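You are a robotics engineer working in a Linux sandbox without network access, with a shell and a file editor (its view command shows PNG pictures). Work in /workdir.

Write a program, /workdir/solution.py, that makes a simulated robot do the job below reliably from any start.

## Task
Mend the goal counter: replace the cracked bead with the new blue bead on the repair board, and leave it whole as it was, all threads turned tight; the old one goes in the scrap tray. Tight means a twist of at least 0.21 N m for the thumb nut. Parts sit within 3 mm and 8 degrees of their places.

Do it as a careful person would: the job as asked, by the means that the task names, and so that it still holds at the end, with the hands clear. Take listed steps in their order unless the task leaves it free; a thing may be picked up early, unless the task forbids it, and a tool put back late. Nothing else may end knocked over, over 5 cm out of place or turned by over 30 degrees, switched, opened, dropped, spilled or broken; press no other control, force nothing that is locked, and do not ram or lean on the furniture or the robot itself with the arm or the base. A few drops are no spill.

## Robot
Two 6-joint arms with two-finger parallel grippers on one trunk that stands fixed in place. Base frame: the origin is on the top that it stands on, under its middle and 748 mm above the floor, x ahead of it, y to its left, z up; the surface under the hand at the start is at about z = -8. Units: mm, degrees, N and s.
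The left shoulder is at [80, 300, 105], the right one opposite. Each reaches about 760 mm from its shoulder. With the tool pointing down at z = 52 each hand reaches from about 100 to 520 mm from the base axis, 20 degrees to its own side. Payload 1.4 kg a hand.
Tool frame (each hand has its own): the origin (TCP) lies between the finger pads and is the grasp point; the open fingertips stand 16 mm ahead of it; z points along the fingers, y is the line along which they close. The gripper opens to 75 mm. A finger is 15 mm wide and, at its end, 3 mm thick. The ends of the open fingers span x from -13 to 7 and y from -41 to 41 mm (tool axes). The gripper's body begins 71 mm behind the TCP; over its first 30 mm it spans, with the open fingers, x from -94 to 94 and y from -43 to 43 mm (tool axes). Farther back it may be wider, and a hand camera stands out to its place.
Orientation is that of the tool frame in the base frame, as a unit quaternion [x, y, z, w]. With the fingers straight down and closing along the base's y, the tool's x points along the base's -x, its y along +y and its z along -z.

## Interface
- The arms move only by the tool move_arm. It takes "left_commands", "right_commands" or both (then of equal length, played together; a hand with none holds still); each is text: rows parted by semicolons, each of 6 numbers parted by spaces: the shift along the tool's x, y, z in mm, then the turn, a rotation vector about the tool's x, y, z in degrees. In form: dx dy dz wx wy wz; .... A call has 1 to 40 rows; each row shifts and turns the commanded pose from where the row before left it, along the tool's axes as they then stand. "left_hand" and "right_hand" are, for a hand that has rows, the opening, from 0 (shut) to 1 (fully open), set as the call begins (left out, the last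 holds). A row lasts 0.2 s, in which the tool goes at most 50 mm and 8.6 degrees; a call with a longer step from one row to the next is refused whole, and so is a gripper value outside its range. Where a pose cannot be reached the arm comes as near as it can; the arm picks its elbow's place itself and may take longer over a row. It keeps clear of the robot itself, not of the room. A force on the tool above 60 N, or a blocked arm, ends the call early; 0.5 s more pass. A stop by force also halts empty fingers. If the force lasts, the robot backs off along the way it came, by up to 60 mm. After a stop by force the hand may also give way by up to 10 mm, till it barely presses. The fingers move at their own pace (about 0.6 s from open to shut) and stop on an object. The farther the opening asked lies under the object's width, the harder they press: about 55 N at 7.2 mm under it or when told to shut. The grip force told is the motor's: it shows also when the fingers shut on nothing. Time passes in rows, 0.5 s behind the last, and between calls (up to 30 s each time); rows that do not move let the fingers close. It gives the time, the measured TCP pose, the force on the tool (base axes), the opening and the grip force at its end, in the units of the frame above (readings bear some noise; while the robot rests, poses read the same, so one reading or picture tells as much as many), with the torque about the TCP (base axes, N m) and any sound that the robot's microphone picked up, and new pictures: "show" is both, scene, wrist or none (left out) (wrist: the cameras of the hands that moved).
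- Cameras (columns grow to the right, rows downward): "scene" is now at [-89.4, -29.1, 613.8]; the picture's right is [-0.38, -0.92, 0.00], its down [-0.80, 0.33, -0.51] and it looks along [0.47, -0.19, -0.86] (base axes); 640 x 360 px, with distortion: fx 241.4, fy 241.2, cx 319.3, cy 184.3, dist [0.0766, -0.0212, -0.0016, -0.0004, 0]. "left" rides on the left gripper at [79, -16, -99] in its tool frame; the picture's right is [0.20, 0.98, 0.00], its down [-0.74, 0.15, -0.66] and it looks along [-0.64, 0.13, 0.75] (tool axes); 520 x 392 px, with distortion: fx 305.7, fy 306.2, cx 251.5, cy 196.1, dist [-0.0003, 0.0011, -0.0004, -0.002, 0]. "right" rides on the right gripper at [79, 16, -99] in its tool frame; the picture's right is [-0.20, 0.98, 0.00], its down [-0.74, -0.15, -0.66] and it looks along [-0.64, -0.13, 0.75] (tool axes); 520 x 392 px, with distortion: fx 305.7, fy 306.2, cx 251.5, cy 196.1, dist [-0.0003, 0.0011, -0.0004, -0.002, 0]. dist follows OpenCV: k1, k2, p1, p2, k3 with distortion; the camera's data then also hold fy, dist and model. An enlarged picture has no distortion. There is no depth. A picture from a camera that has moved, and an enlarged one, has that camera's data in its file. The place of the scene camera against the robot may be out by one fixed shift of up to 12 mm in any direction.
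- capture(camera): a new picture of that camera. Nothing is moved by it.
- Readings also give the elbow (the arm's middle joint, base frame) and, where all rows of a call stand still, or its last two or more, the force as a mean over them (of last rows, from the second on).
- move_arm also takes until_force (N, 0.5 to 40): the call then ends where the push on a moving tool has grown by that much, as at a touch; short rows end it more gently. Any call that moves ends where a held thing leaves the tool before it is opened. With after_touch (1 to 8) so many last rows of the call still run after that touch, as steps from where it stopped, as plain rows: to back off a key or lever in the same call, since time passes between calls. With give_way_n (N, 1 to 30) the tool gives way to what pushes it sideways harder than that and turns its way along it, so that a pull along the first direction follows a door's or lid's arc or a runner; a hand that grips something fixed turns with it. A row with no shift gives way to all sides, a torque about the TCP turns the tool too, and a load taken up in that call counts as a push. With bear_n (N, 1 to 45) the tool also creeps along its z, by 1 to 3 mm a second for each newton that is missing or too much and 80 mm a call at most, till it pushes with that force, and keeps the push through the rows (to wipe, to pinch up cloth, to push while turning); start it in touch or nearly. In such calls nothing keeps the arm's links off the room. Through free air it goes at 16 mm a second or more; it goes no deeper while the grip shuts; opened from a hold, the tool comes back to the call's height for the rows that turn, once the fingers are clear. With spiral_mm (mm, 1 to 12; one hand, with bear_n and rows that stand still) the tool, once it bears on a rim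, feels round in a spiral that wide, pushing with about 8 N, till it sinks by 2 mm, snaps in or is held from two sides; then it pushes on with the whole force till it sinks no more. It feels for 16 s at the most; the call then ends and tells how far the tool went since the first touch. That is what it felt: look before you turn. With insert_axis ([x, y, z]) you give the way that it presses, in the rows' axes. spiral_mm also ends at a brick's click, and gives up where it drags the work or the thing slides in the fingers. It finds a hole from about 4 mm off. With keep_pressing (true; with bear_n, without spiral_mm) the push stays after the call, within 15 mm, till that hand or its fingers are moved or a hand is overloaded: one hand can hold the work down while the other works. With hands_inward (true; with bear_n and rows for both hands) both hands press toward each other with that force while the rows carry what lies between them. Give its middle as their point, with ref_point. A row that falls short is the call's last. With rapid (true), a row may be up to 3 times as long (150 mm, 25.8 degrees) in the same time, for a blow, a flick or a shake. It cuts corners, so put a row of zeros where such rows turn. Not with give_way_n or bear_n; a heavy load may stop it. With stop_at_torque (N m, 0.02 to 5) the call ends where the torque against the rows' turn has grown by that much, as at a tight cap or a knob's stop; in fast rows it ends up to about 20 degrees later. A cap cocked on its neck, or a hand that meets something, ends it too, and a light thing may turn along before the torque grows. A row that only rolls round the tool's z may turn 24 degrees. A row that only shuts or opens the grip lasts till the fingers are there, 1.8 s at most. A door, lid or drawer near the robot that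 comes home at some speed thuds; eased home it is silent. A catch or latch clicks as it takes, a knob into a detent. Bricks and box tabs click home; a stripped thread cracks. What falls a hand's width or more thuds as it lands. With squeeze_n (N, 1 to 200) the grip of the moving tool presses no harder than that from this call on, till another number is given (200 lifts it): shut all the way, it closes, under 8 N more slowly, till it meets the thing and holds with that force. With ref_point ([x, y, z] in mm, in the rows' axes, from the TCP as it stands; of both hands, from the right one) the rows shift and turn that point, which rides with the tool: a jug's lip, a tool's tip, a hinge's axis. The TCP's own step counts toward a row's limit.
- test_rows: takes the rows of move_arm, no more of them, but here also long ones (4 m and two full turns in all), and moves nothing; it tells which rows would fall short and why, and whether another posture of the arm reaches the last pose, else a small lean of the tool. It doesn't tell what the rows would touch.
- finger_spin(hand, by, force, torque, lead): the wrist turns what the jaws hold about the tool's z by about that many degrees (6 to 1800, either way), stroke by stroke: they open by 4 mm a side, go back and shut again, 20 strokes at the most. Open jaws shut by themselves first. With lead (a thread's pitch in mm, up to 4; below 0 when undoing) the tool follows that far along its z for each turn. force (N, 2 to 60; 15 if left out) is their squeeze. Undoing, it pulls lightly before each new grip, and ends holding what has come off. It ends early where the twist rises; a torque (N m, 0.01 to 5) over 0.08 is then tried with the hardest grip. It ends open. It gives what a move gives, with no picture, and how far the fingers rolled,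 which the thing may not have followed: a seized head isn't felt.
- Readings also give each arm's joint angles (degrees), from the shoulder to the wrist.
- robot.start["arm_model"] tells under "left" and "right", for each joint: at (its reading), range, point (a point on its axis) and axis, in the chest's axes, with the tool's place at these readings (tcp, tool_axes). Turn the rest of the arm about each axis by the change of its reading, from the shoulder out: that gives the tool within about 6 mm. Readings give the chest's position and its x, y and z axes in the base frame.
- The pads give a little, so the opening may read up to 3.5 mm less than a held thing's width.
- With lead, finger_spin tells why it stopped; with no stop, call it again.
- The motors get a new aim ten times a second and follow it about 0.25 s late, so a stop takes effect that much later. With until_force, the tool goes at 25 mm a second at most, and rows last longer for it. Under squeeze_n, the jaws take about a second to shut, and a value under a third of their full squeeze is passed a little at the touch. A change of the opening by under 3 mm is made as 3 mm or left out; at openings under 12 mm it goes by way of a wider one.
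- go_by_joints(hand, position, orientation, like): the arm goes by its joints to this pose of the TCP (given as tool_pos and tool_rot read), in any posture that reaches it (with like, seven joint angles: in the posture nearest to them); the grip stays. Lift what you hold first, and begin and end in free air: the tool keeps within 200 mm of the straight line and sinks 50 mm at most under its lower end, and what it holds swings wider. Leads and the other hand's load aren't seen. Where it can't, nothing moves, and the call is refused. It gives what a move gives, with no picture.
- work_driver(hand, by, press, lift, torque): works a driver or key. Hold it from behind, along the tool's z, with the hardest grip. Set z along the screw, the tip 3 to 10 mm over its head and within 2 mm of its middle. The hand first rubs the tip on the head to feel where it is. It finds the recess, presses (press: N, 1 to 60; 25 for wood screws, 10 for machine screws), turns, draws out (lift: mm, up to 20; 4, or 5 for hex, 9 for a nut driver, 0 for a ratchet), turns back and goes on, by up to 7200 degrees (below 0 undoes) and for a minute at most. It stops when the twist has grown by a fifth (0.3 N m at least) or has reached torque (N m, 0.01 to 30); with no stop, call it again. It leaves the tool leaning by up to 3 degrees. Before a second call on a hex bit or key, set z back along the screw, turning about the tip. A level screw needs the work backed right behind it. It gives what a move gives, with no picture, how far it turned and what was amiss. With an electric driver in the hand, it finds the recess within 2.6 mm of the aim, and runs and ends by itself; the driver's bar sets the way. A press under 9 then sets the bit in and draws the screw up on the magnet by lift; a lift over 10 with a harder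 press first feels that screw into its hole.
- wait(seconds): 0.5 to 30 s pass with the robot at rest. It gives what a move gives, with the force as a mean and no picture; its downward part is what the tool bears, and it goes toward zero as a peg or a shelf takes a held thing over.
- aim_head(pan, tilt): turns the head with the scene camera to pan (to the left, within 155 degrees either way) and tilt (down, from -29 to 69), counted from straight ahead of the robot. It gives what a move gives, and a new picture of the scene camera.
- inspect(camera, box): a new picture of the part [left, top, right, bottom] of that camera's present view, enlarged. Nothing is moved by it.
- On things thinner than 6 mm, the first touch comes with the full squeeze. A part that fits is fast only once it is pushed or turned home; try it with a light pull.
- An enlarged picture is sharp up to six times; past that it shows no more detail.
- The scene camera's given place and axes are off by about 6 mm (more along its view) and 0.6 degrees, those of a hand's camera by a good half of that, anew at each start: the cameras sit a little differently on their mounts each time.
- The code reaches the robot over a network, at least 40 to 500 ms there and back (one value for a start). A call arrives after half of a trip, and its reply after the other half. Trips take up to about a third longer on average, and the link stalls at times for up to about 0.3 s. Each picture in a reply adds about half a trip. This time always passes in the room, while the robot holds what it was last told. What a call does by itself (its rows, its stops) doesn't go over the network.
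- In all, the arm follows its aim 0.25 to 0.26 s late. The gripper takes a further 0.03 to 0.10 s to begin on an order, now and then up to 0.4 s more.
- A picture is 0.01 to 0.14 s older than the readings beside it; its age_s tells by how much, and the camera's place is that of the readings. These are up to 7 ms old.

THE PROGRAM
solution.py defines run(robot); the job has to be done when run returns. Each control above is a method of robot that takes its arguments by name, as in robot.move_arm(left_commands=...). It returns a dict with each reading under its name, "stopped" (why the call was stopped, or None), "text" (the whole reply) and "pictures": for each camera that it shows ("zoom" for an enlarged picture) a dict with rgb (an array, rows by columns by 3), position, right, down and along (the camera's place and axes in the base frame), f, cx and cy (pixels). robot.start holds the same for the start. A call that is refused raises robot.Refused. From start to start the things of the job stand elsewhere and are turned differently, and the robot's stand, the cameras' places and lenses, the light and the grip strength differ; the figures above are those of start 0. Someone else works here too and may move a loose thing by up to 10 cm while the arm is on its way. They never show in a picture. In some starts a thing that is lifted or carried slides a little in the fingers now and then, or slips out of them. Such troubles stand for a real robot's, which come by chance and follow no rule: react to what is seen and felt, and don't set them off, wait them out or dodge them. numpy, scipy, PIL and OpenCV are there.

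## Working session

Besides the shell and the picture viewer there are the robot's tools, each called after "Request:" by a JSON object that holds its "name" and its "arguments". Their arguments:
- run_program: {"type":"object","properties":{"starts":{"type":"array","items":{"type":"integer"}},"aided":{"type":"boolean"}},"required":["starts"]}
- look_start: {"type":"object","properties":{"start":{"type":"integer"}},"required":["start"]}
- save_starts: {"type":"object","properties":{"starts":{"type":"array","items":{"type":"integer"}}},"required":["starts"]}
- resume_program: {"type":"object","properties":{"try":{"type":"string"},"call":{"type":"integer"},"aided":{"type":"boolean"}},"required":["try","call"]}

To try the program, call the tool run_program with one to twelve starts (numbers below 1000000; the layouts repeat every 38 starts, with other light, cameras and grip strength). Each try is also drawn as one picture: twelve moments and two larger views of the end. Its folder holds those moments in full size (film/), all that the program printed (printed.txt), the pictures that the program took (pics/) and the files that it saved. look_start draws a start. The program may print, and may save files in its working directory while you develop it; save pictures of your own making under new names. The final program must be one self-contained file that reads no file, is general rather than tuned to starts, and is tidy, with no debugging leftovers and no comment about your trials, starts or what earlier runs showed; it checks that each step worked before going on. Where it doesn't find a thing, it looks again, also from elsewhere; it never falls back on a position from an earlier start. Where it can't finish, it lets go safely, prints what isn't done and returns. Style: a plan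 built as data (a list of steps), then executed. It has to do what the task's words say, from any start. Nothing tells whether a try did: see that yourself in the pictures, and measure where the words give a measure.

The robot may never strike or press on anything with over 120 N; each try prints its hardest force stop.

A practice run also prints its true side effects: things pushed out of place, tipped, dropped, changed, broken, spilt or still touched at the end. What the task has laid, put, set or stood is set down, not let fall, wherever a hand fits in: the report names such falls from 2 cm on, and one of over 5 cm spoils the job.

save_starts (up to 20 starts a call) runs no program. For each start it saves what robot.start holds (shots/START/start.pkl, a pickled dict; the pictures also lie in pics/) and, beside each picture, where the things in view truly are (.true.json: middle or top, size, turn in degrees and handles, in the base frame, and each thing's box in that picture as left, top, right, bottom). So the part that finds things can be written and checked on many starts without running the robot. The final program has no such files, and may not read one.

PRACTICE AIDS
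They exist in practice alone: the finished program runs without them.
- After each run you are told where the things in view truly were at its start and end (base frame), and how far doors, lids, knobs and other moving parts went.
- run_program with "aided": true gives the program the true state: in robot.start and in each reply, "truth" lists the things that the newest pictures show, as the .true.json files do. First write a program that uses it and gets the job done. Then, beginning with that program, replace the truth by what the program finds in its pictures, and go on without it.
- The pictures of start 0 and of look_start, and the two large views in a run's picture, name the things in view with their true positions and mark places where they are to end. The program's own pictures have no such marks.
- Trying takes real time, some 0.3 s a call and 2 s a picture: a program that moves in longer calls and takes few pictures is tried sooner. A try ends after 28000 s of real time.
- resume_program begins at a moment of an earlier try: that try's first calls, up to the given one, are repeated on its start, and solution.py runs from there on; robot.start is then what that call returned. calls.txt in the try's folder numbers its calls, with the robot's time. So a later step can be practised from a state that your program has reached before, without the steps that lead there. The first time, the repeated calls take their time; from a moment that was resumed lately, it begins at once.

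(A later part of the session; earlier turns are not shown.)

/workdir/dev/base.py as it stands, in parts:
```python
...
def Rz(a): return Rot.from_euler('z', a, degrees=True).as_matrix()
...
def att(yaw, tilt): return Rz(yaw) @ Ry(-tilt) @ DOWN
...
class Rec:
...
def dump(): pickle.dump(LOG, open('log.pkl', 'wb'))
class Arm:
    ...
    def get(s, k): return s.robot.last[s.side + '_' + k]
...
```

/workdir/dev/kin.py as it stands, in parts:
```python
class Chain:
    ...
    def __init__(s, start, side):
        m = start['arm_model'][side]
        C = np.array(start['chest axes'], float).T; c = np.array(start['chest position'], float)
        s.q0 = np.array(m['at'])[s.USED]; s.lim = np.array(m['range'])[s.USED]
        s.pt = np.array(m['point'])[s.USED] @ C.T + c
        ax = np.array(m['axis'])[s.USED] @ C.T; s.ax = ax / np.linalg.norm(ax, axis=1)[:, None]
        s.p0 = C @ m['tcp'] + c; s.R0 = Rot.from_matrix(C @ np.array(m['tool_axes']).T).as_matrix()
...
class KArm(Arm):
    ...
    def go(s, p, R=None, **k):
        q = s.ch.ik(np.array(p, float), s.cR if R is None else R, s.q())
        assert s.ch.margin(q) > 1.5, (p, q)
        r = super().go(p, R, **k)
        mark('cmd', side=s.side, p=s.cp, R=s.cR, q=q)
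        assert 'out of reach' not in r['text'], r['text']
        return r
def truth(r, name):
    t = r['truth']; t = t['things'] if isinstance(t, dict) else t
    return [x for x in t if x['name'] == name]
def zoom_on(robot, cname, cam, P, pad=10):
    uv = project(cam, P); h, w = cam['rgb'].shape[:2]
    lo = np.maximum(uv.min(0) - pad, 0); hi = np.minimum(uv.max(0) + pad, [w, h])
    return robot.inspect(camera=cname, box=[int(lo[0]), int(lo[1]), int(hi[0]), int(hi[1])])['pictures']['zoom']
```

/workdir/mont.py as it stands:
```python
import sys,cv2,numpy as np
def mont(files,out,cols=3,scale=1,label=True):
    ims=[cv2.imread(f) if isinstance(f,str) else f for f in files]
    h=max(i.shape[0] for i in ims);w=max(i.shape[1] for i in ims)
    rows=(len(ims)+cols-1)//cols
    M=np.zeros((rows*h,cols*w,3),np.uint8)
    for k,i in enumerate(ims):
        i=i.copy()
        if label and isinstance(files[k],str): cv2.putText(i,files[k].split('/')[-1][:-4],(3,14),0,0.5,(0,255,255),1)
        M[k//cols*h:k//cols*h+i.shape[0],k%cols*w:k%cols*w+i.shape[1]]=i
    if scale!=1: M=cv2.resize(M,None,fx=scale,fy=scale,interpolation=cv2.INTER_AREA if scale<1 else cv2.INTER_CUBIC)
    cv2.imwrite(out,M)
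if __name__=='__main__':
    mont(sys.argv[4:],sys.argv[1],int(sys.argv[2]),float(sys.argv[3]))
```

View /workdir/pics/m.png

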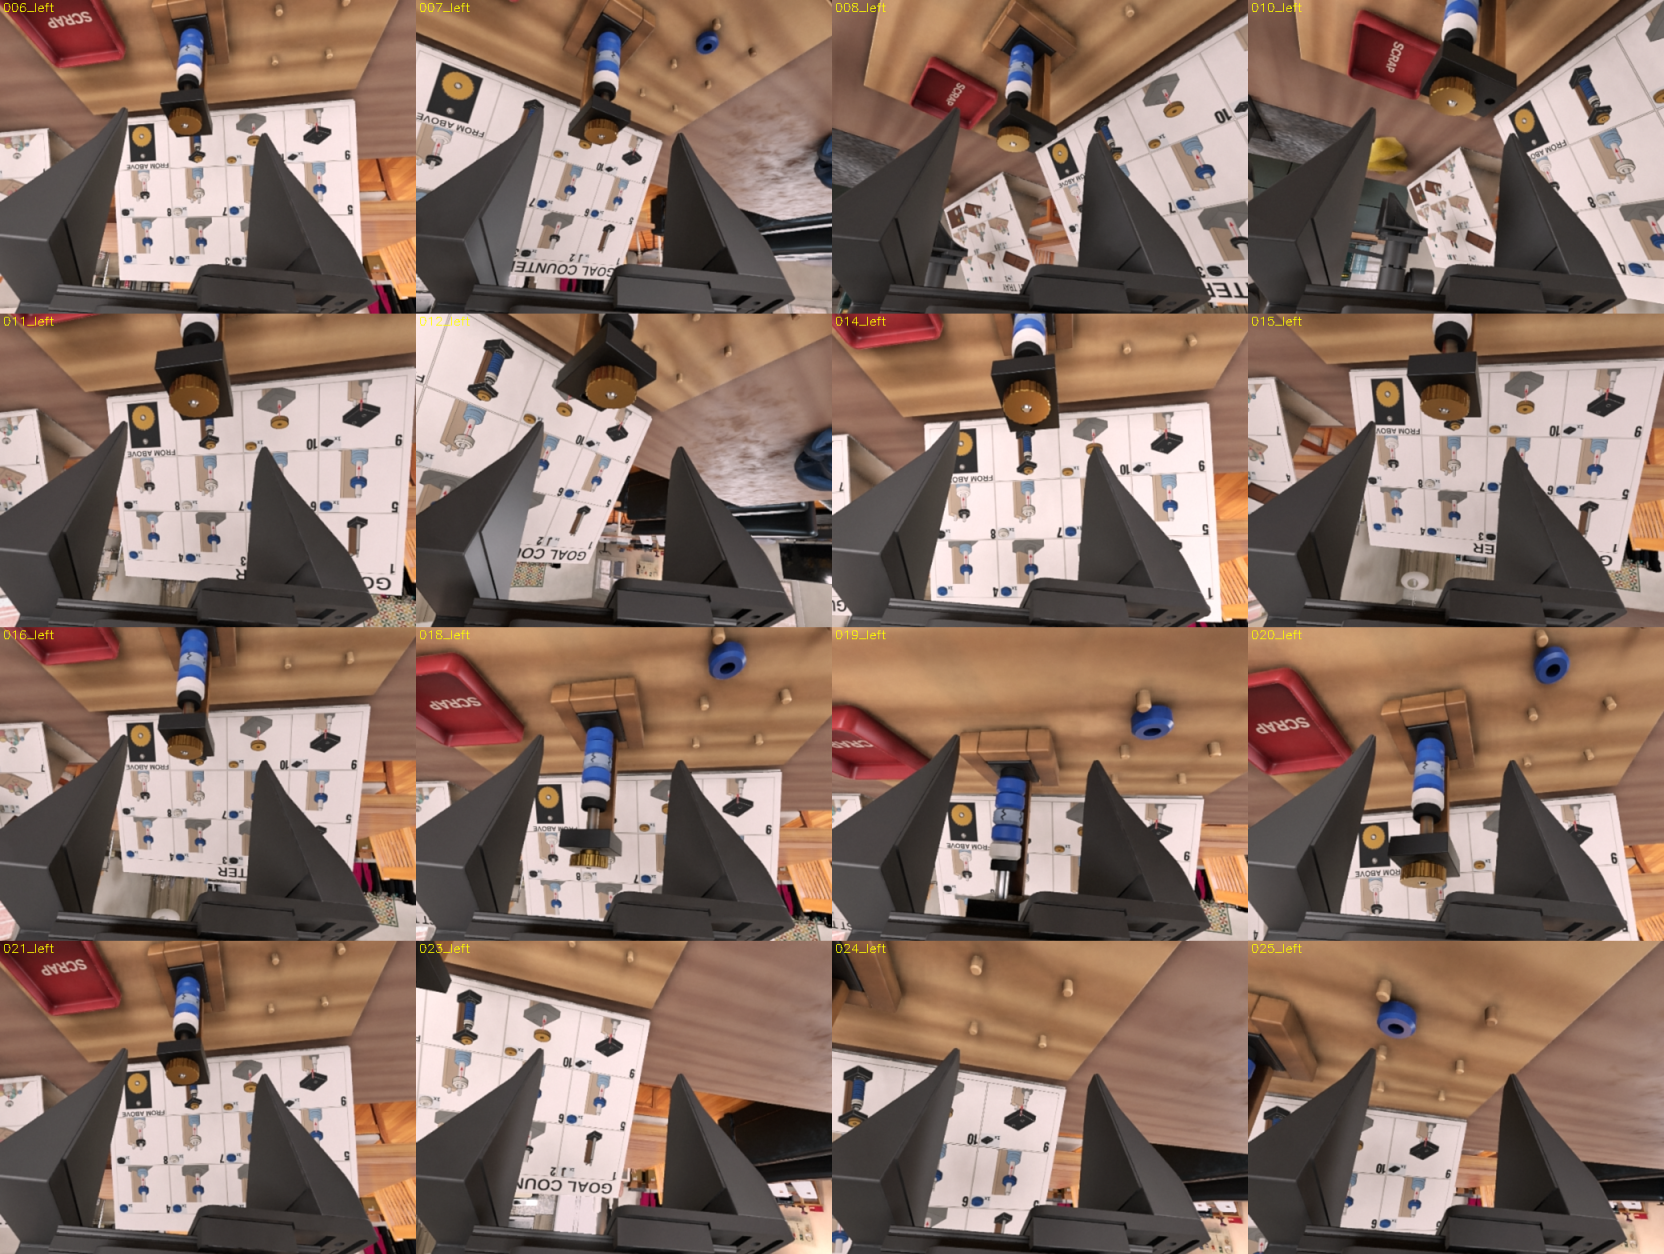

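```bash
cd /workdir && cat > t.py <<'E'
import json,numpy as np,collections
D=collections.defaultdict(list)
for s in range(38):
    th={}
    for c in ['scene','left','right']:
        for t in json.load(open(f'shots/{s}/pics/000_{c}.true.json'))['things']:
            th[(t['name'],tuple(t.get('centre',t.get('top'))))]=t
    T=list(th.values())
    b=[t for t in T if t['name']=='repair board'][0]
    f=[t for t in T if t['name']=='counter frame'][0]
    sc=(b['size'][0]+b['size'][1])/760
    D['s'].append([sc,b['size'][0]/b['size'][1]])
    a=np.radians(b['yaw']);R=np.array([[np.cos(a),np.sin(a)],[-np.sin(a),np.cos(a)]])
    z0=b['foot_top_z'][0]
    for t in T:
        if 'foot_top_z' not in t: continue
        l=R@(np.array(t['centre'][:2])-b['centre'][:2])
        if np.hypot(*l)<15:
            z=(np.array(t['foot_top_z'])-z0)/sc
            D[(t['name'],int((z[0]+2)/14) if 'blue' in t['name'] or 'rub' in t['name'] else 0)].append(np.r_[l/sc,np.array(t['size'])/sc,z])
        elif t['name']=='scrap tray': D['tray'].append(t['size']+[sc])
for k,v in D.items(): print(k,np.mean(v,0).round(2),np.std(v,0).round(2).max())
print(np.min(D['s'],0),np.max(D['s'],0),np.min(D['tray'],0),np.max(D['tray'],0))
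E
python3 t.py
cat > dev/e4.py <<'E'
def run(robot):
    robot = Rec(robot)
    try:
        b = truth(robot.start, 'repair board')[0]
        s = b['size'][0] / 460; c = np.array(b['centre'][:2] + [b['foot_top_z'][0] + 9.5 * s]); B = Rz(b['yaw'])
        side = 'left' if c[1] > -30 else 'right'; sg = 1 if side == 'left' else -1
        A = KArm(robot, side)
        az = lambda p: np.degrees(np.arctan2(p[1] - 300 * sg, p[0] - 60))
        p = A.cp.copy()
        A.go([p[0], p[1], 165], att(0, 8)); A.go([p[0], p[1], 235], att(az(p), 30), hand=1)
        for dy, back, z, tilt in [(0, 70, 215, 20), (45, 70, 205, 22), (-45, 70, 205, 22), (-50, 70, 130, 30), (-50, 70, 70, 30), (0, 70, 70, 35), (0, 70, 120, 10), (65, 70, 120, 10), (0, 70, 215, 20)]:
            y = az(c) + dy
            r = A.go(c + Rz(y) @ [-back, 0, z + 158 * (s - 1)], att(y, tilt), show='wrist')
            zoom_on(robot, side, r['pictures'][side], [c + B @ [x, y, z] for x in (-20, 20) for y in (-30, 30) for z in (0, 160 * s)], 20)
            if z < 150:
              for z0 in (0, 75):
                zoom_on(robot, side, r['pictures'][side], [c + B @ [x, y, z] for x in (-20, 20) for y in (-20, 20) for z in (z0, z0 + 75)], 10)
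        for h in (0.7, 0.5, 0.35, 0.2, 0):
            A.go(A.cp, hand=h, show='wrist')
            robot.inspect(camera=side, box=[170, 100, 330, 220])
    finally:
        dump()
E
cat dev/base.py dev/kin.py dev/e4.py > solution.py
```

```text
s [0.99 1.53] 0.05
('blue bead', 2) [ 0.    0.   25.99 25.99 13.96 39.6  53.76] 0.35
('blue bead', 3) [-0.000e+00  3.000e-02  2.605e+01  2.605e+01  1.399e+01  4.954e+01
  6.354e+01] 6.15
('blue bead', 5) [2.000e-02 2.000e-02 2.601e+01 2.601e+01 1.396e+01 8.151e+01 9.572e+01] 0.38
('white bead', 0) [2.0000e-02 1.3000e-01 2.6030e+01 2.6030e+01 1.3980e+01 9.5820e+01
 1.0976e+02] 0.69
('rubber bumper', 8) [-1.0000e-02  7.6000e-01  2.2090e+01  2.2090e+01  9.0100e+00  1.1043e+02
  1.1915e+02] 1.87
('end bracket', 0) [ -0.     9.55  39.99  54.99  13.98 138.92 153.01] 0.43
('thumb nut', 0) [ -0.     0.2   30.01  30.01  12.95 152.97 165.99] 1.21
('cracked bead', 0) [-0.000e+00  8.000e-02  2.603e+01  2.603e+01  1.398e+01  6.766e+01
  8.176e+01] 0.62
tray [96.27 96.27 21.14  0.99] 2.2
('counter frame', 0) [-1.0000e-02  8.1800e+00  3.9980e+01  5.1970e+01  1.5799e+02  8.9500e+00
  1.6708e+02] 0.72
('repair board', 0) [  0.     0.   460.05 299.95  28.99   0.    29.01] 0.43
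('rubber bumper', 2) [ 0.    0.   22.14 22.14  9.27 30.81 40.06] 0.47
('blue bead', 6) [-1.000e-02  3.600e-01  2.609e+01  2.609e+01  1.404e+01  8.230e+01
  9.626e+01] 1.01
('rubber bumper', 7) [  0.     0.    22.01  22.01   8.98 109.57 118.74] 0.4
('blue bead', 4) [-0.    0.21 26.04 26.04 13.97 54.29 68.18] 0.88
[0.92368421 1.53015873] [1.08026316 1.53763441] [93.         93.         20.          0.92368421] [100.         100.          22.           1.08026316]
```

Request:
{"name": "run_program", "arguments": {"starts": [4], "aided": true}}

```text
start 4: the program ran to its end; ended at 34 s after 40 calls; force stops 0; side effects: none; picture: runs/009_start4/film.png
truly, at the start (base frame, mm): blue bead middle [344.0, 190.0, 39.0], turned -91.0 degrees; blue bead middle [344.0, 190.0, 52.0], turned -91.0 degrees; blue bead middle [301.0, 293.0, 10.0], turned -57.0 degrees; blue bead middle [344.0, 190.0, 78.0], turned -91.0 degrees; white bead middle [344.0, 190.0, 91.0], turned -91.0 degrees; rubber bumper middle [344.0, 190.0, 102.0], turned -91.0 degrees; end bracket middle [353.0, 190.0, 132.0], turned -91.0 degrees; thumb nut middle [344.0, 190.0, 144.0], turned -91.0 degrees; cracked bead middle [344.0, 190.0, 65.0], turned -91.0 degrees; scrap top [314.0, 49.0, 7.0], turned -91.0 degrees; linen napkin middle [357.0, -332.0, 11.0], its own corners [[379.0, -318.0, -5.0], [394.0, -416.0, -2.0], [415.0, -410.0, 16.0], [372.0, -199.0, -5.0]], 28% lying open; counter frame middle [352.0, 190.0, 77.0], turned -91.0 degrees; repair board middle [344.0, 190.0, 8.0], turned -91.0 degrees; guest tray leaflet middle [605.0, -364.0, 127.0], turned -91.0 degrees; goal counter leaflet middle [607.0, 199.0, 127.0], turned -92.0 degrees; scrap tray middle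 [314.0, 49.0, 13.0], turned -91.0 degrees
truly, at the end (base frame, mm): rubber bumper middle [344.0, 190.0, 28.0], turned -91.0 degrees; blue bead middle [344.0, 190.0, 39.0], turned -91.0 degrees; blue bead middle [344.0, 190.0, 52.0], turned -91.0 degrees; blue bead middle [301.0, 293.0, 10.0], turned -57.0 degrees; blue bead middle [344.0, 190.0, 78.0], turned -91.0 degrees; white bead middle [344.0, 190.0, 91.0], turned -91.0 degrees; rubber bumper middle [344.0, 190.0, 102.0], turned -91.0 degrees; end bracket middle [353.0, 190.0, 132.0], turned -91.0 degrees; thumb nut middle [344.0, 190.0, 144.0], turned -91.0 degrees; cracked bead middle [344.0, 190.0, 65.0], turned -91.0 degrees; scrap top [314.0, 49.0, 7.0], turned -91.0 degrees; linen napkin middle [357.0, -332.0, 11.0], its own corners [[379.0, -318.0, -5.0], [394.0, -416.0, -2.0], [415.0, -410.0, 16.0], [372.0, -199.0, -5.0]], 28% lying open; counter frame middle [352.0, 190.0, 77.0], turned -91.0 degrees; repair board middle [344.0, 190.0, 8.0], turned -91.0 degrees; guest tray leaflet middle [605.0, -364.0, 127.0], turned -91.0 degrees; scrap tray middle [314.0, 49.0, 13.0], turned -91.0 degrees
```

```bash
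cd /workdir && F=($(ls runs/009_start4/pics/*zoom.png)); echo ${#F[@]}; python3 mont.py pics/m.png 3 1.15 ${F[4]} ${F[5]} ${F[7]} ${F[8]} ${F[10]} ${F[16]} ${F[17]} ${F[21]} ${F[23]}
```

```text
24
```

View /workdir/pics/m.png

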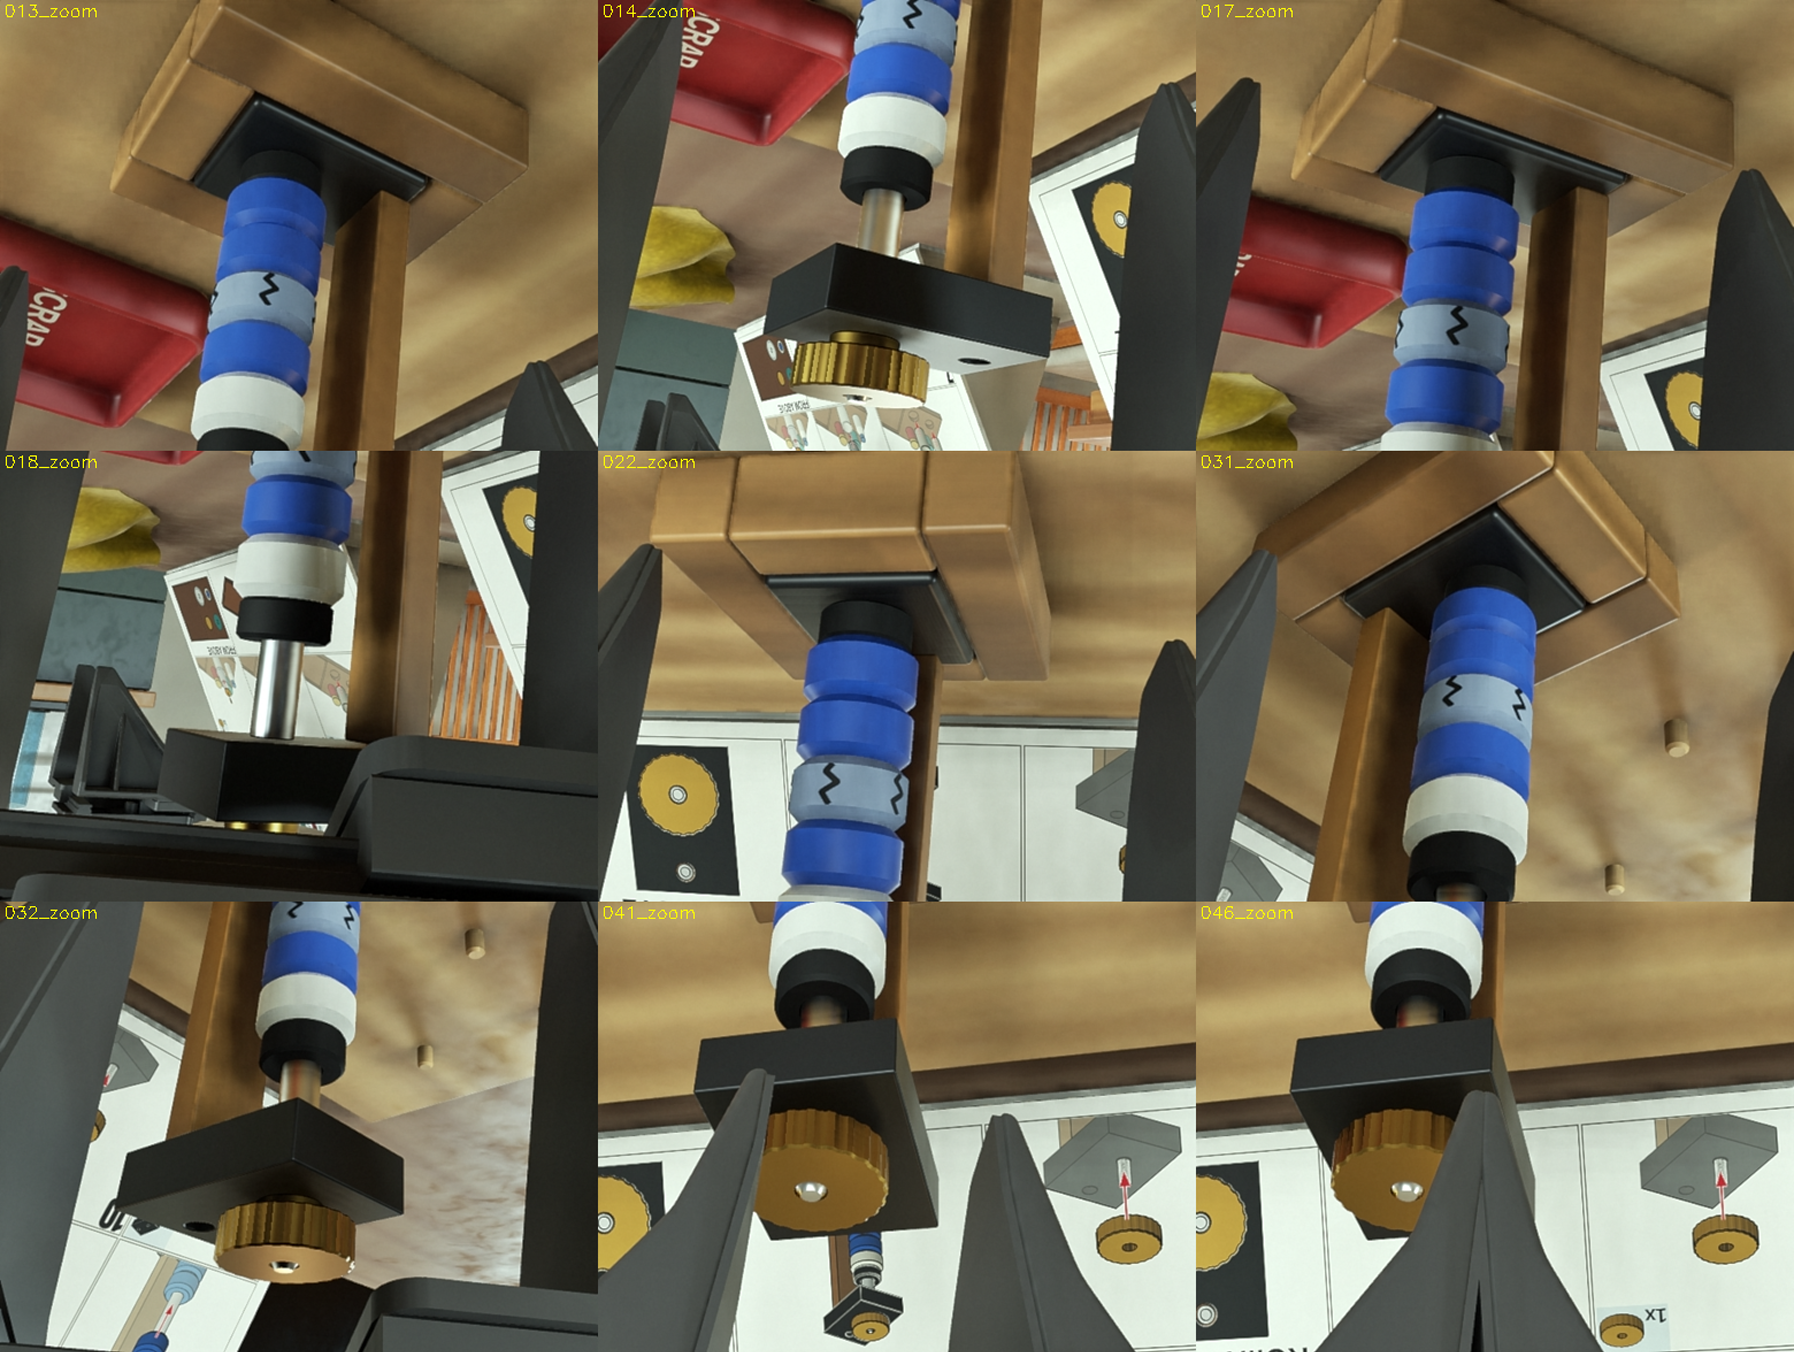

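```bash
cd /workdir && cat > dev/vis0.py <<'E'
from scipy.spatial import ConvexHull
def pose(R=np.eye(3), p=(0, 0, 0)):
    T = np.eye(4); T[:3, :3] = R; T[:3, 3] = p; return T
def inv(T): return pose(T[:3, :3].T, -T[:3, :3].T @ T[:3, 3])
def apply(T, P): return np.asarray(P, float) @ T[:3, :3].T + T[:3, 3]
def turn(v): return Rot.from_rotvec(v).as_matrix()
def unit(v): return v / (np.linalg.norm(v, axis=-1, keepdims=True) + 1e-12)
class Shape:
    def __init__(s): s.P, s.T, s.walls, s.solids, s.tag = [], [], [], [], []
    def solid(s, pts):
        s.solids.append(np.unique(ConvexHull(pts).equations.round(4), axis=0)); return s
    def line(s, a, b, n):
        a, b = np.array(a, float), np.array(b, float)
        s.P.append(a + np.outer((np.arange(n) + 1) / (n + 1), b - a)); s.T.append(np.tile(unit(b - a), (n, 1))); return s
    def box(s, xs, ys, zs, n=(14, 18, 5)):
        for i in (0, 1):
            for j in (0, 1):
                s.line((xs[0], ys[i], zs[j]), (xs[1], ys[i], zs[j]), n[0])
                s.line((xs[i], ys[0], zs[j]), (xs[i], ys[1], zs[j]), n[1])
                s.line((xs[i], ys[j], zs[0]), (xs[i], ys[j], zs[1]), n[2])
        return s.solid([(x, y, z) for x in xs for y in ys for z in zs])
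    def ring(s, r, z, at=(0, 0), n=36):
        a = np.arange(n) * 2 * np.pi / n
        s.P.append(np.c_[at[0] + r * np.cos(a), at[1] + r * np.sin(a), 0 * a + z]); s.T.append(np.c_[-np.sin(a), np.cos(a), 0 * a]); return s
    def lathe(s, prof, at=(0, 0), n=36, m=5):
        for r, z in prof: s.ring(r, z, at, n)
        s.solid(np.vstack(s.P[-len(prof):]))
        for (r0, z0), (r1, z1) in zip(prof, prof[1:]):
            if r0 == r1: s.walls.append((np.array(at, float), r0, np.linspace(z0, z1, m + 2)[1:-1]))
        return s
    def edges(s, eye):
        P, T = list(s.P), list(s.T)
        for at, r, z in s.walls:
            d = eye[:2] - at
            for a in np.arctan2(d[1], d[0]) + np.arccos(min(1, r / np.hypot(*d))) * np.array([1, -1]):
                P.append(np.c_[0 * z + at[0] + r * np.cos(a), 0 * z + at[1] + r * np.sin(a), z]); T.append(np.tile([0, 0, 1.], (len(z), 1)))
        return np.vstack(P), np.vstack(T)
    def hides(s, eye, P, grow=-0.08):
        out = np.zeros(len(P), bool)
        for E in s.solids:
            a = E[:, :3] @ eye + E[:, 3] - grow; b = (P - eye) @ E[:, :3].T
            t = -a / np.where(np.abs(b) < 1e-9, 1e-9, b)
            out |= np.where(b < 0, t, 0).max(1) < np.where(b >= 0, t, 1).min(1).clip(None, 1)
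        return out
class View:
    def __init__(s, pic):
        s.f = np.array([pic['f'], pic.get('fy', pic['f'])]); s.c = np.array([pic['cx'], pic['cy']]) - HALF
        s.T = pose(Rot.from_matrix(np.c_[pic['right'], pic['down'], pic['along']]).as_matrix(), pic['position'])
        rgb = np.ascontiguousarray(pic['rgb'])
        if 'dist' in pic:
            K = np.array([[s.f[0], 0, s.c[0]], [0, s.f[1], s.c[1]], [0, 0, 1]])
            maps = cv2.initUndistortRectifyMap(K, np.array(pic['dist'], float), None, K, rgb.shape[1::-1], cv2.CV_32FC1)
            rgb = cv2.remap(rgb, *maps, cv2.INTER_CUBIC, borderMode=cv2.BORDER_REPLICATE)
        s.rgb = rgb; s.size = np.array(rgb.shape[1::-1])
        s.img = cv2.GaussianBlur(np.sqrt(rgb.astype(np.float32) + 20) * 20, (0, 0), 0.8)
        gx, gy = (cv2.Scharr(s.img, -1, *d, scale=1 / 32) for d in ((1, 0), (0, 1)))
        xx, yy, xy = (cv2.GaussianBlur(v.sum(2), (0, 0), 1.0) for v in (gx * gx, gy * gy, gx * gy))
        s.grain = np.dstack([xx - yy, 2 * xy]) / (xx + yy + 40)[..., None]
    def px(s, C): return s.c + s.f * C[..., :2] / np.maximum(C[..., 2:], 1)
    def inside(s, uv, m=3): return ((uv > m) & (uv < s.size - 1 - m)).all(-1)
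    def normals(s, C, T):
        d = unit(s.px(C + 0.1 * T) - s.px(C)); return np.c_[-d[:, 1], d[:, 0]]
    def votes(s, uv, n, reach, blur=0):
        g = cv2.GaussianBlur(s.grain, (0, 0), blur) if blur else s.grain
        g = np.pad(g, ((2 * reach,) * 2, (2 * reach,) * 2, (0, 0))); gc, gs = g[..., 0].copy(), g[..., 1].copy()
        out = np.zeros((2 * reach + 1,) * 2, np.float32)
        ok = s.inside(uv, 1 - reach)
        for (u, v), (a, b) in zip(np.rint(uv[ok]).astype(int) + reach, n[ok].astype(np.float32)):
            w = np.s_[v:v + 2 * reach + 1, u:u + 2 * reach + 1]
            out += (a * a - b * b) * gc[w] + 2 * a * b * gs[w]
        return out
    def seek(s, uv, n, reach):
        k = np.arange(-int(reach) - 3, int(reach) + 4, dtype=np.float32)
        prof = 0
        for o in (-2, -1, 0, 1, 2):
            g = ((uv + o * np.c_[n[:, 1], -n[:, 0]])[:, None] + k[:, None] * n[:, None]).astype(np.float32)
            prof = prof + cv2.remap(s.img, g[..., 0], g[..., 1], cv2.INTER_LINEAR, borderMode=cv2.BORDER_REPLICATE) / 5
        g = np.linalg.norm(prof[:, 2:] - prof[:, :-2], axis=2) / 2
        a, b, c = g[:, :-2], g[:, 1:-1], g[:, 2:]
        at = k[2:-2] + (0.5 * (a - c) / np.minimum(a - 2 * b + c, -1e-3)).clip(-.5, .5)
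        w = ((b >= a) & (b > c) & (b > 1.5)) * b * b / (b * b + 36)
        i = np.arange(len(uv)), (w * np.exp(-(at / reach) ** 2)).argmax(1)
        return at[i], w[i]
HALF = 0.5
def visible(view, shape, T, hide=None, m=3):
    eye = inv(T)[:3, 3]; P, D = shape.edges(eye); C = apply(T, P)
    ok = (C[:, 2] > 20) & view.inside(view.px(C), m)
    ok[ok] = ~shape.hides(eye, P[ok])
    if hide is not None: ok[ok] = ~hide(C[ok])
    return ok, C[ok], D[ok] @ T[:3, :3].T
def coarse(view, shape, T, reach, rolls=(0,), depths=(1,), hide=None):
    best = (-1e9, T)
    ok, C0, D0 = visible(view, shape, T, hide, -reach); mid = C0.mean(0)
    for roll in rolls:
        for k in depths:
            M = pose(turn(np.radians(roll) * unit(mid)), (k - 1) * mid); C = apply(M, C0)
            v = view.votes(view.px(C), view.normals(C, D0 @ M[:3, :3].T), reach, 1.0)
            if v.max() > best[0]:
                d = np.array(np.unravel_index(v.argmax(), v.shape))[::-1] - reach
                ray = unit(np.r_[(view.px(mid) + d - view.c) / view.f, 1])
                best = (v.max(), pose(turn(np.cross(unit(mid), ray))) @ M @ T)
    return best[1]
def refine(view, shape, T, hide=None, reaches=(8, 6, 4, 3, 2, 2, 1.5, 1.5)):
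    for reach in reaches:
        ok, C, D = visible(view, shape, T, hide); n = view.normals(C, D)
        d, w = view.seek(view.px(C), n, reach)
        g = np.c_[n * view.f, -(n * view.f * C[:, :2]).sum(1) / C[:, 2]] / C[:, 2:]
        mid = C.mean(0); J = np.c_[g, np.cross(C - mid, g)]; x = np.zeros(6)
        for _ in range(4):
            W = w / (1 + ((d - J @ x) / (0.35 * reach)) ** 2) ** 2
            x = np.linalg.solve(J.T @ (J * W[:, None]) + np.diag([.05] * 3 + [500] * 3), J.T @ (W * d))
        R = turn(x[3:]); T = pose(R, mid - R @ mid + x[:3]) @ T
    return T, W.mean()
def draw(view, shape, T, hide=None, k=2, im=None, col=(0, 255, 0)):
    if im is None: im = cv2.resize(view.rgb[..., ::-1], None, fx=k, fy=k, interpolation=cv2.INTER_CUBIC)
    ok, C, D = visible(view, shape, T, hide)
    for u in (view.px(C) + .5) * k - .5: cv2.circle(im, tuple(np.rint(u * 8).astype(int)), 8, col, -1, cv2.LINE_AA, 3)
    return im
E
cat > t.py <<'E'
for f in ('base','kin','vis0'): exec(open(f'dev/{f}.py').read())
from mont import mont
np.set_printoptions(precision=2,suppress=True,linewidth=200,sign=' ',floatmode='fixed')
L=pickle.load(open('runs/009_start4/log.pkl','rb'))
# pixel convention
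HALF=0
last=None
for n,k,r in L:
    if n=='move_arm' and r.get('pictures'): last=View(r['pictures']['left'])
    if n=='inspect':
        z=View(r['pictures']['zoom']); a=z.f/last.f
        if a[0]<2.3: continue
        M=np.array([[a[0],0,z.c[0]-a[0]*last.c[0]],[0,a[1],z.c[1]-a[1]*last.c[1]]])
        w=cv2.warpAffine(last.rgb,M,tuple(z.size),flags=cv2.INTER_CUBIC,borderMode=cv2.BORDER_REPLICATE)
        g=lambda x:cv2.GaussianBlur(x.astype(np.float32).mean(2),(0,0),2)
        _,W=cv2.findTransformECC(g(w),g(z.rgb),np.eye(2,3,dtype=np.float32),cv2.MOTION_AFFINE)
        print(k['box'],a,(W@[260,196,1]-[260,196])/(a-1),(W[:,:2].ravel()-[1,0,0,1])*1000)
E
python3 t.py
```

```text
[197, 45, 304, 196] [ 2.60  2.59] [-12.68 -17.30] [  3.82  33.81 -17.38  39.80]
[175, 137, 295, 295] [ 2.48  2.48] [ -3.91 -12.93] [ -1.69  64.29 -18.74  15.33]
[184, 107, 299, 264] [ 2.50  2.49] [-9.98 -7.29] [  8.18  -3.88 -32.77  -0.30]
[159, 223, 290, 392] [ 2.32  2.31] [-4.09 -4.45] [ 9.35 55.56 -4.77 35.64]
[184, 103, 292, 253] [ 2.61  2.61] [-9.05 -0.83] [ 26.92 -29.84   8.60   5.39]
[186, 94, 280, 233] [ 2.82  2.82] [-2.93 20.79] [  28.02  -19.13 -151.20  -70.17]
[178, 102, 283, 248] [ 2.69  2.68] [-4.74 -1.29] [28.05 -1.03  9.71  5.58]
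[170, 100, 330, 220] [ 3.25  3.24] [ 0.41  0.63] [-0.35  0.61  0.64  1.68]
[170, 100, 330, 220] [ 3.25  3.24] [ 0.39  0.61] [ 0.25  0.58  0.25  1.36]
[170, 100, 330, 220] [ 3.25  3.24] [ 0.42  0.60] [ 0.82  0.38 -0.01  1.15]
[170, 100, 330, 220] [ 3.25  3.24] [ 0.44  0.59] [ 0.36  1.06  0.30  0.80]
[170, 100, 330, 220] [ 3.25  3.24] [ 0.40  0.63] [-0.04  1.16  0.20  0.89]
```

```bash
cd /workdir && cat > t.py <<'E'
for f in ('base','kin','vis0'): exec(open(f'dev/{f}.py').read())
from mont import mont
np.set_printoptions(precision=2,suppress=True,linewidth=200,sign=' ',floatmode='fixed')
L=pickle.load(open('runs/009_start4/log.pkl','rb'))
last=None
for n,k,r in L[:30]:
    if n=='move_arm' and r.get('pictures'): last=View(r['pictures']['left']); print(k['left_commands'].split(';')[-1],r['pictures']['left']['age_s'],r['time_s'])
    if n=='inspect':
        z=View(r['pictures']['zoom']); D=inv(last.T)@z.T
        print('   ',D[:3,3],np.degrees(Rot.from_matrix(D[:3,:3]).as_rotvec()),list(r.keys()))
E
python3 t.py
```

```text
 18.6285 -22.1028 -2.0192 1.7085 1.9792 3.6639 0.038 4.5
    [ 0.17  0.03 -0.17] [ 0.06  0.02 -0.00] ['stopped', 'text', '1.93 times; it has an f, cx and cy of its own', 'truth', 'pictures']
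 2.4925 -7.3569 0.5313 -2.3039 -0.2709 -6.0019 0.025 6.9
    [-1.75 -0.06 -0.03] [-0.21  1.16 -0.61] ['stopped', 'text', '1.75 times; it has an f, cx and cy of its own', 'truth', 'pictures']
 4.3543 5.9944 -1.7593 2.5934 0.0000 6.4190 0.026 10.5
    [ 1.40 -0.24 -0.66] [ 0.10 -1.33  0.53] ['stopped', 'text', '1.77 times; it has an f, cx and cy of its own', 'truth', 'pictures']
 11.5043 2.0692 22.1926 0.7312 -2.6650 1.4992 0.036 12.1
    [ 4.08  0.23  2.91] [-1.12 -0.21  1.10] ['stopped', 'text', '1.40 times; it has an f, cx and cy of its own', 'truth', 'pictures']
    [ 4.90  0.13  3.44] [-1.34 -0.31  1.24] ['stopped', 'text', '2.60 times; it has an f, cx and cy of its own', 'truth', 'pictures']
    [ 4.94  0.19  3.57] [-1.37 -0.33  1.26] ['stopped', 'text', '2.48 times; it has an f, cx and cy of its own', 'truth', 'pictures']
 15.0000 0.0000 25.9808 0.0000 0.0000 0.0000 0.038 13.9
    [ 4.48  0.75  1.94] [-0.73  0.37  1.21] ['stopped', 'text', '1.30 times; it has an f, cx and cy of its own', 'truth', 'pictures']
    [ 4.69  0.86  2.15] [-0.78  0.39  1.28] ['stopped', 'text', '2.50 times; it has an f, cx and cy of its own', 'truth', 'pictures']
    [ 4.69  0.86  2.15] [-0.78  0.39  1.29] ['stopped', 'text', '2.32 times; it has an f, cx and cy of its own', 'truth', 'pictures']
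 1.9452 -7.0031 -1.3676 -3.3591 -0.5848 -5.2728 0.02 17.1
    [-2.30 -0.10  0.30] [-0.20  1.58 -0.42] ['stopped', 'text', '1.27 times; it has an f, cx and cy of its own', 'truth', 'pictures']
    [-2.81 -0.15  0.33] [-0.20  1.84 -0.51] ['stopped', 'text', '2.61 times; it has an f, cx and cy of its own', 'truth', 'pictures']
    [-2.90 -0.15  0.36] [-0.21  1.87 -0.52] ['stopped', 'text', '2.25 times; it has an f, cx and cy of its own', 'truth', 'pictures']
 -3.4979 -0.0000 -12.0006 0.0000 6.2500 -0.0000 0.051 19.5
```

```bash
cd /workdir && cat > dev/cad.py <<'E'
D0 = dict(nx=38.5, ny0=-36.5, ny1=52.5, nz=20, bx=20, by0=-18, by1=34, bz=22, px=12, py0=22, py1=34, rod=5, kx=20, ky0=-18, ky1=37, kz1=144, nr=15, nz0=148, nz1=157, cr=7.5, br=13, bc=3, bci=10.6, ur=11, uc=0.8, z0=31, bh=14)
def counter(d):
    d = type('D', (), d)
    S = Shape()
    S.box((-d.nx, d.nx), (d.ny0, d.ny1), (0, d.nz)).box((-d.bx, d.bx), (d.by0, d.by1), (0, d.bz)).box((-d.px, d.px), (d.py0, d.py1), (d.bz, 130), (6, 3, 36))
    S.lathe([(d.rod, 109), (d.rod, 130)], m=8).box((-d.kx, d.kx), (d.ky0, d.ky1), (130, d.kz1))
    S.lathe([(d.nr, d.nz0), (d.nr, d.nz1)]).lathe([(d.cr, d.kz1), (d.cr, d.nz0)])
    for i in range(5):
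        z = d.z0 + d.bh * i
        S.lathe([(d.bci, z), (d.br, z + d.bc), (d.br, z + d.bh - d.bc), (d.bci, z + d.bh)])
    for z in (d.bz, d.z0 + 5 * d.bh): S.lathe([(d.ur, z + d.uc), (d.ur, z + 9 - d.uc)])
    return S
def fingers(w):
    S = Shape()
    for sg in (1, -1):
        S.solid([(x, sg * (w / 2 + t), z) for z, xs, th in ((16, (-5, 7), 3), (-62, (-62, 7), 24)) for x in xs for t in (0, th)])
    return S.solid([(x, y, z) for x in (-94, 12) for y in (-65, 65) for z in (-62, -100)])
def views(run, kinds=('zoom', 'left', 'right')):
    L = pickle.load(open(run + '/log.pkl', 'rb'))
    b = truth(L[0][2], 'repair board')[0]
    s = (b['size'][0] + b['size'][1]) / 760; c = np.array(b['centre'][:2] + [b['foot_top_z'][0] + 9 * s])
    side = 'left' if c[1] > -30 else 'right'
    st = L[0][2]
    X = inv(pose(Rot.from_quat(st[side + '_tool_rot']).as_matrix(), st[side + '_tool_pos'])) @ View(st['pictures'][side]).T
    out = []
    for n, k, r in L[1:]:
        if side + '_width' in r: w = r[side + '_width']; q = r[side + '_joint angles']
        for kind, p in r.get('pictures', {}).items():
            if kind in kinds and k.get('camera') != 'scene':
                v = View(p); v.w = w; v.q = q
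                v.hide = lambda C, F=fingers(w): F.hides(X[:3, 3], apply(X, C * s), 4)
                out.append(v)
    return out, pose(Rz(b['yaw']), c), s, X, Chain(st, side)
E
cat > t.py <<'E'
for f in ('base','kin','vis0','cad'): exec(open(f'dev/{f}.py').read())
from mont import mont
import time
np.set_printoptions(precision=2,suppress=True,linewidth=200,sign=' ',floatmode='fixed')
V,B,s,X,ch=views('runs/009_start4',('zoom',))
V=V[:19]
S=counter(D0);ims=[]
for v in V:
    t=time.time()
    T=inv(v.T)@B;T[:3,3]/=s
    T=coarse(v,S,T,int(v.f[0]*0.1),(-4,-2,0,2,4),(0.96,1,1.04),v.hide)
    T,q=refine(v,S,T,v.hide);v.fit=T
    T=T.copy();T[:3,3]*=s
    E=B@inv(T)@inv(X); N=v.T@inv(X)
    print(round(q,2),E[:3,3]-N[:3,3],np.degrees(Rot.from_matrix(N[:3,:3].T@E[:3,:3]).as_rotvec()),round(time.time()-t,2))
    ims.append(draw(v,S,v.fit,v.hide,1.2))
pickle.dump([v.fit for v in V],open('dev/fit9.pkl','wb'))
mont([ims[i] for i in (1,4,5,7,14,17)],'pics/m.png',3)
E
python3 t.py
```

```text
0.41 [ 0.72  5.36 -2.25] [-1.82  0.30  1.81] 0.24
0.4 [-0.39  8.16 -1.24] [-1.10 -1.88  2.47] 0.24
0.36 [ 1.04  2.87 -2.10] [-0.36  1.32  1.11] 0.24
0.33 [-0.14 -0.47 -3.31] [-0.67  1.96 -0.56] 0.24
0.26 [-0.40 -1.27 -2.87] [-0.85  2.18 -1.06] 0.28
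0.35 [-0.20 -0.74 -2.99] [-0.83  1.92 -0.69] 0.25
0.31 [-0.27 -2.01 -2.25] [-1.15  2.13 -1.38] 0.2
0.31 [ 0.24 -1.00 -1.85] [-0.76  2.33 -0.76] 0.26
0.35 [-0.49 -1.72 -0.95] [-0.76  3.31 -1.64] 0.18
0.36 [ 3.15  5.00 -3.22] [-2.04  0.33  1.12] 0.21
0.33 [ 2.91  5.74 -2.46] [-1.94  0.82  1.27] 0.29
0.34 [ 3.65  5.24 -3.59] [-2.06 -0.17  1.11] 0.18
0.39 [ 4.17  5.14 -2.08] [-2.01  0.12  1.74] 0.21
0.28 [ 2.68  5.42 -1.37] [-2.01  0.27  1.71] 0.29
0.33 [ 2.46  5.17 -1.62] [-1.88  0.02  1.37] 0.22
0.32 [-1.83  7.52 -2.57] [-0.97 -2.87  3.17] 0.2
0.28 [ 2.32  5.27 -2.51] [-1.67 -2.15 -0.99] 0.3
0.37 [-1.36  9.08 -2.99] [-0.78 -3.05  3.65] 0.2
0.42 [ 0.91  4.96 -2.28] [-1.99  0.18  1.89] 0.24
```

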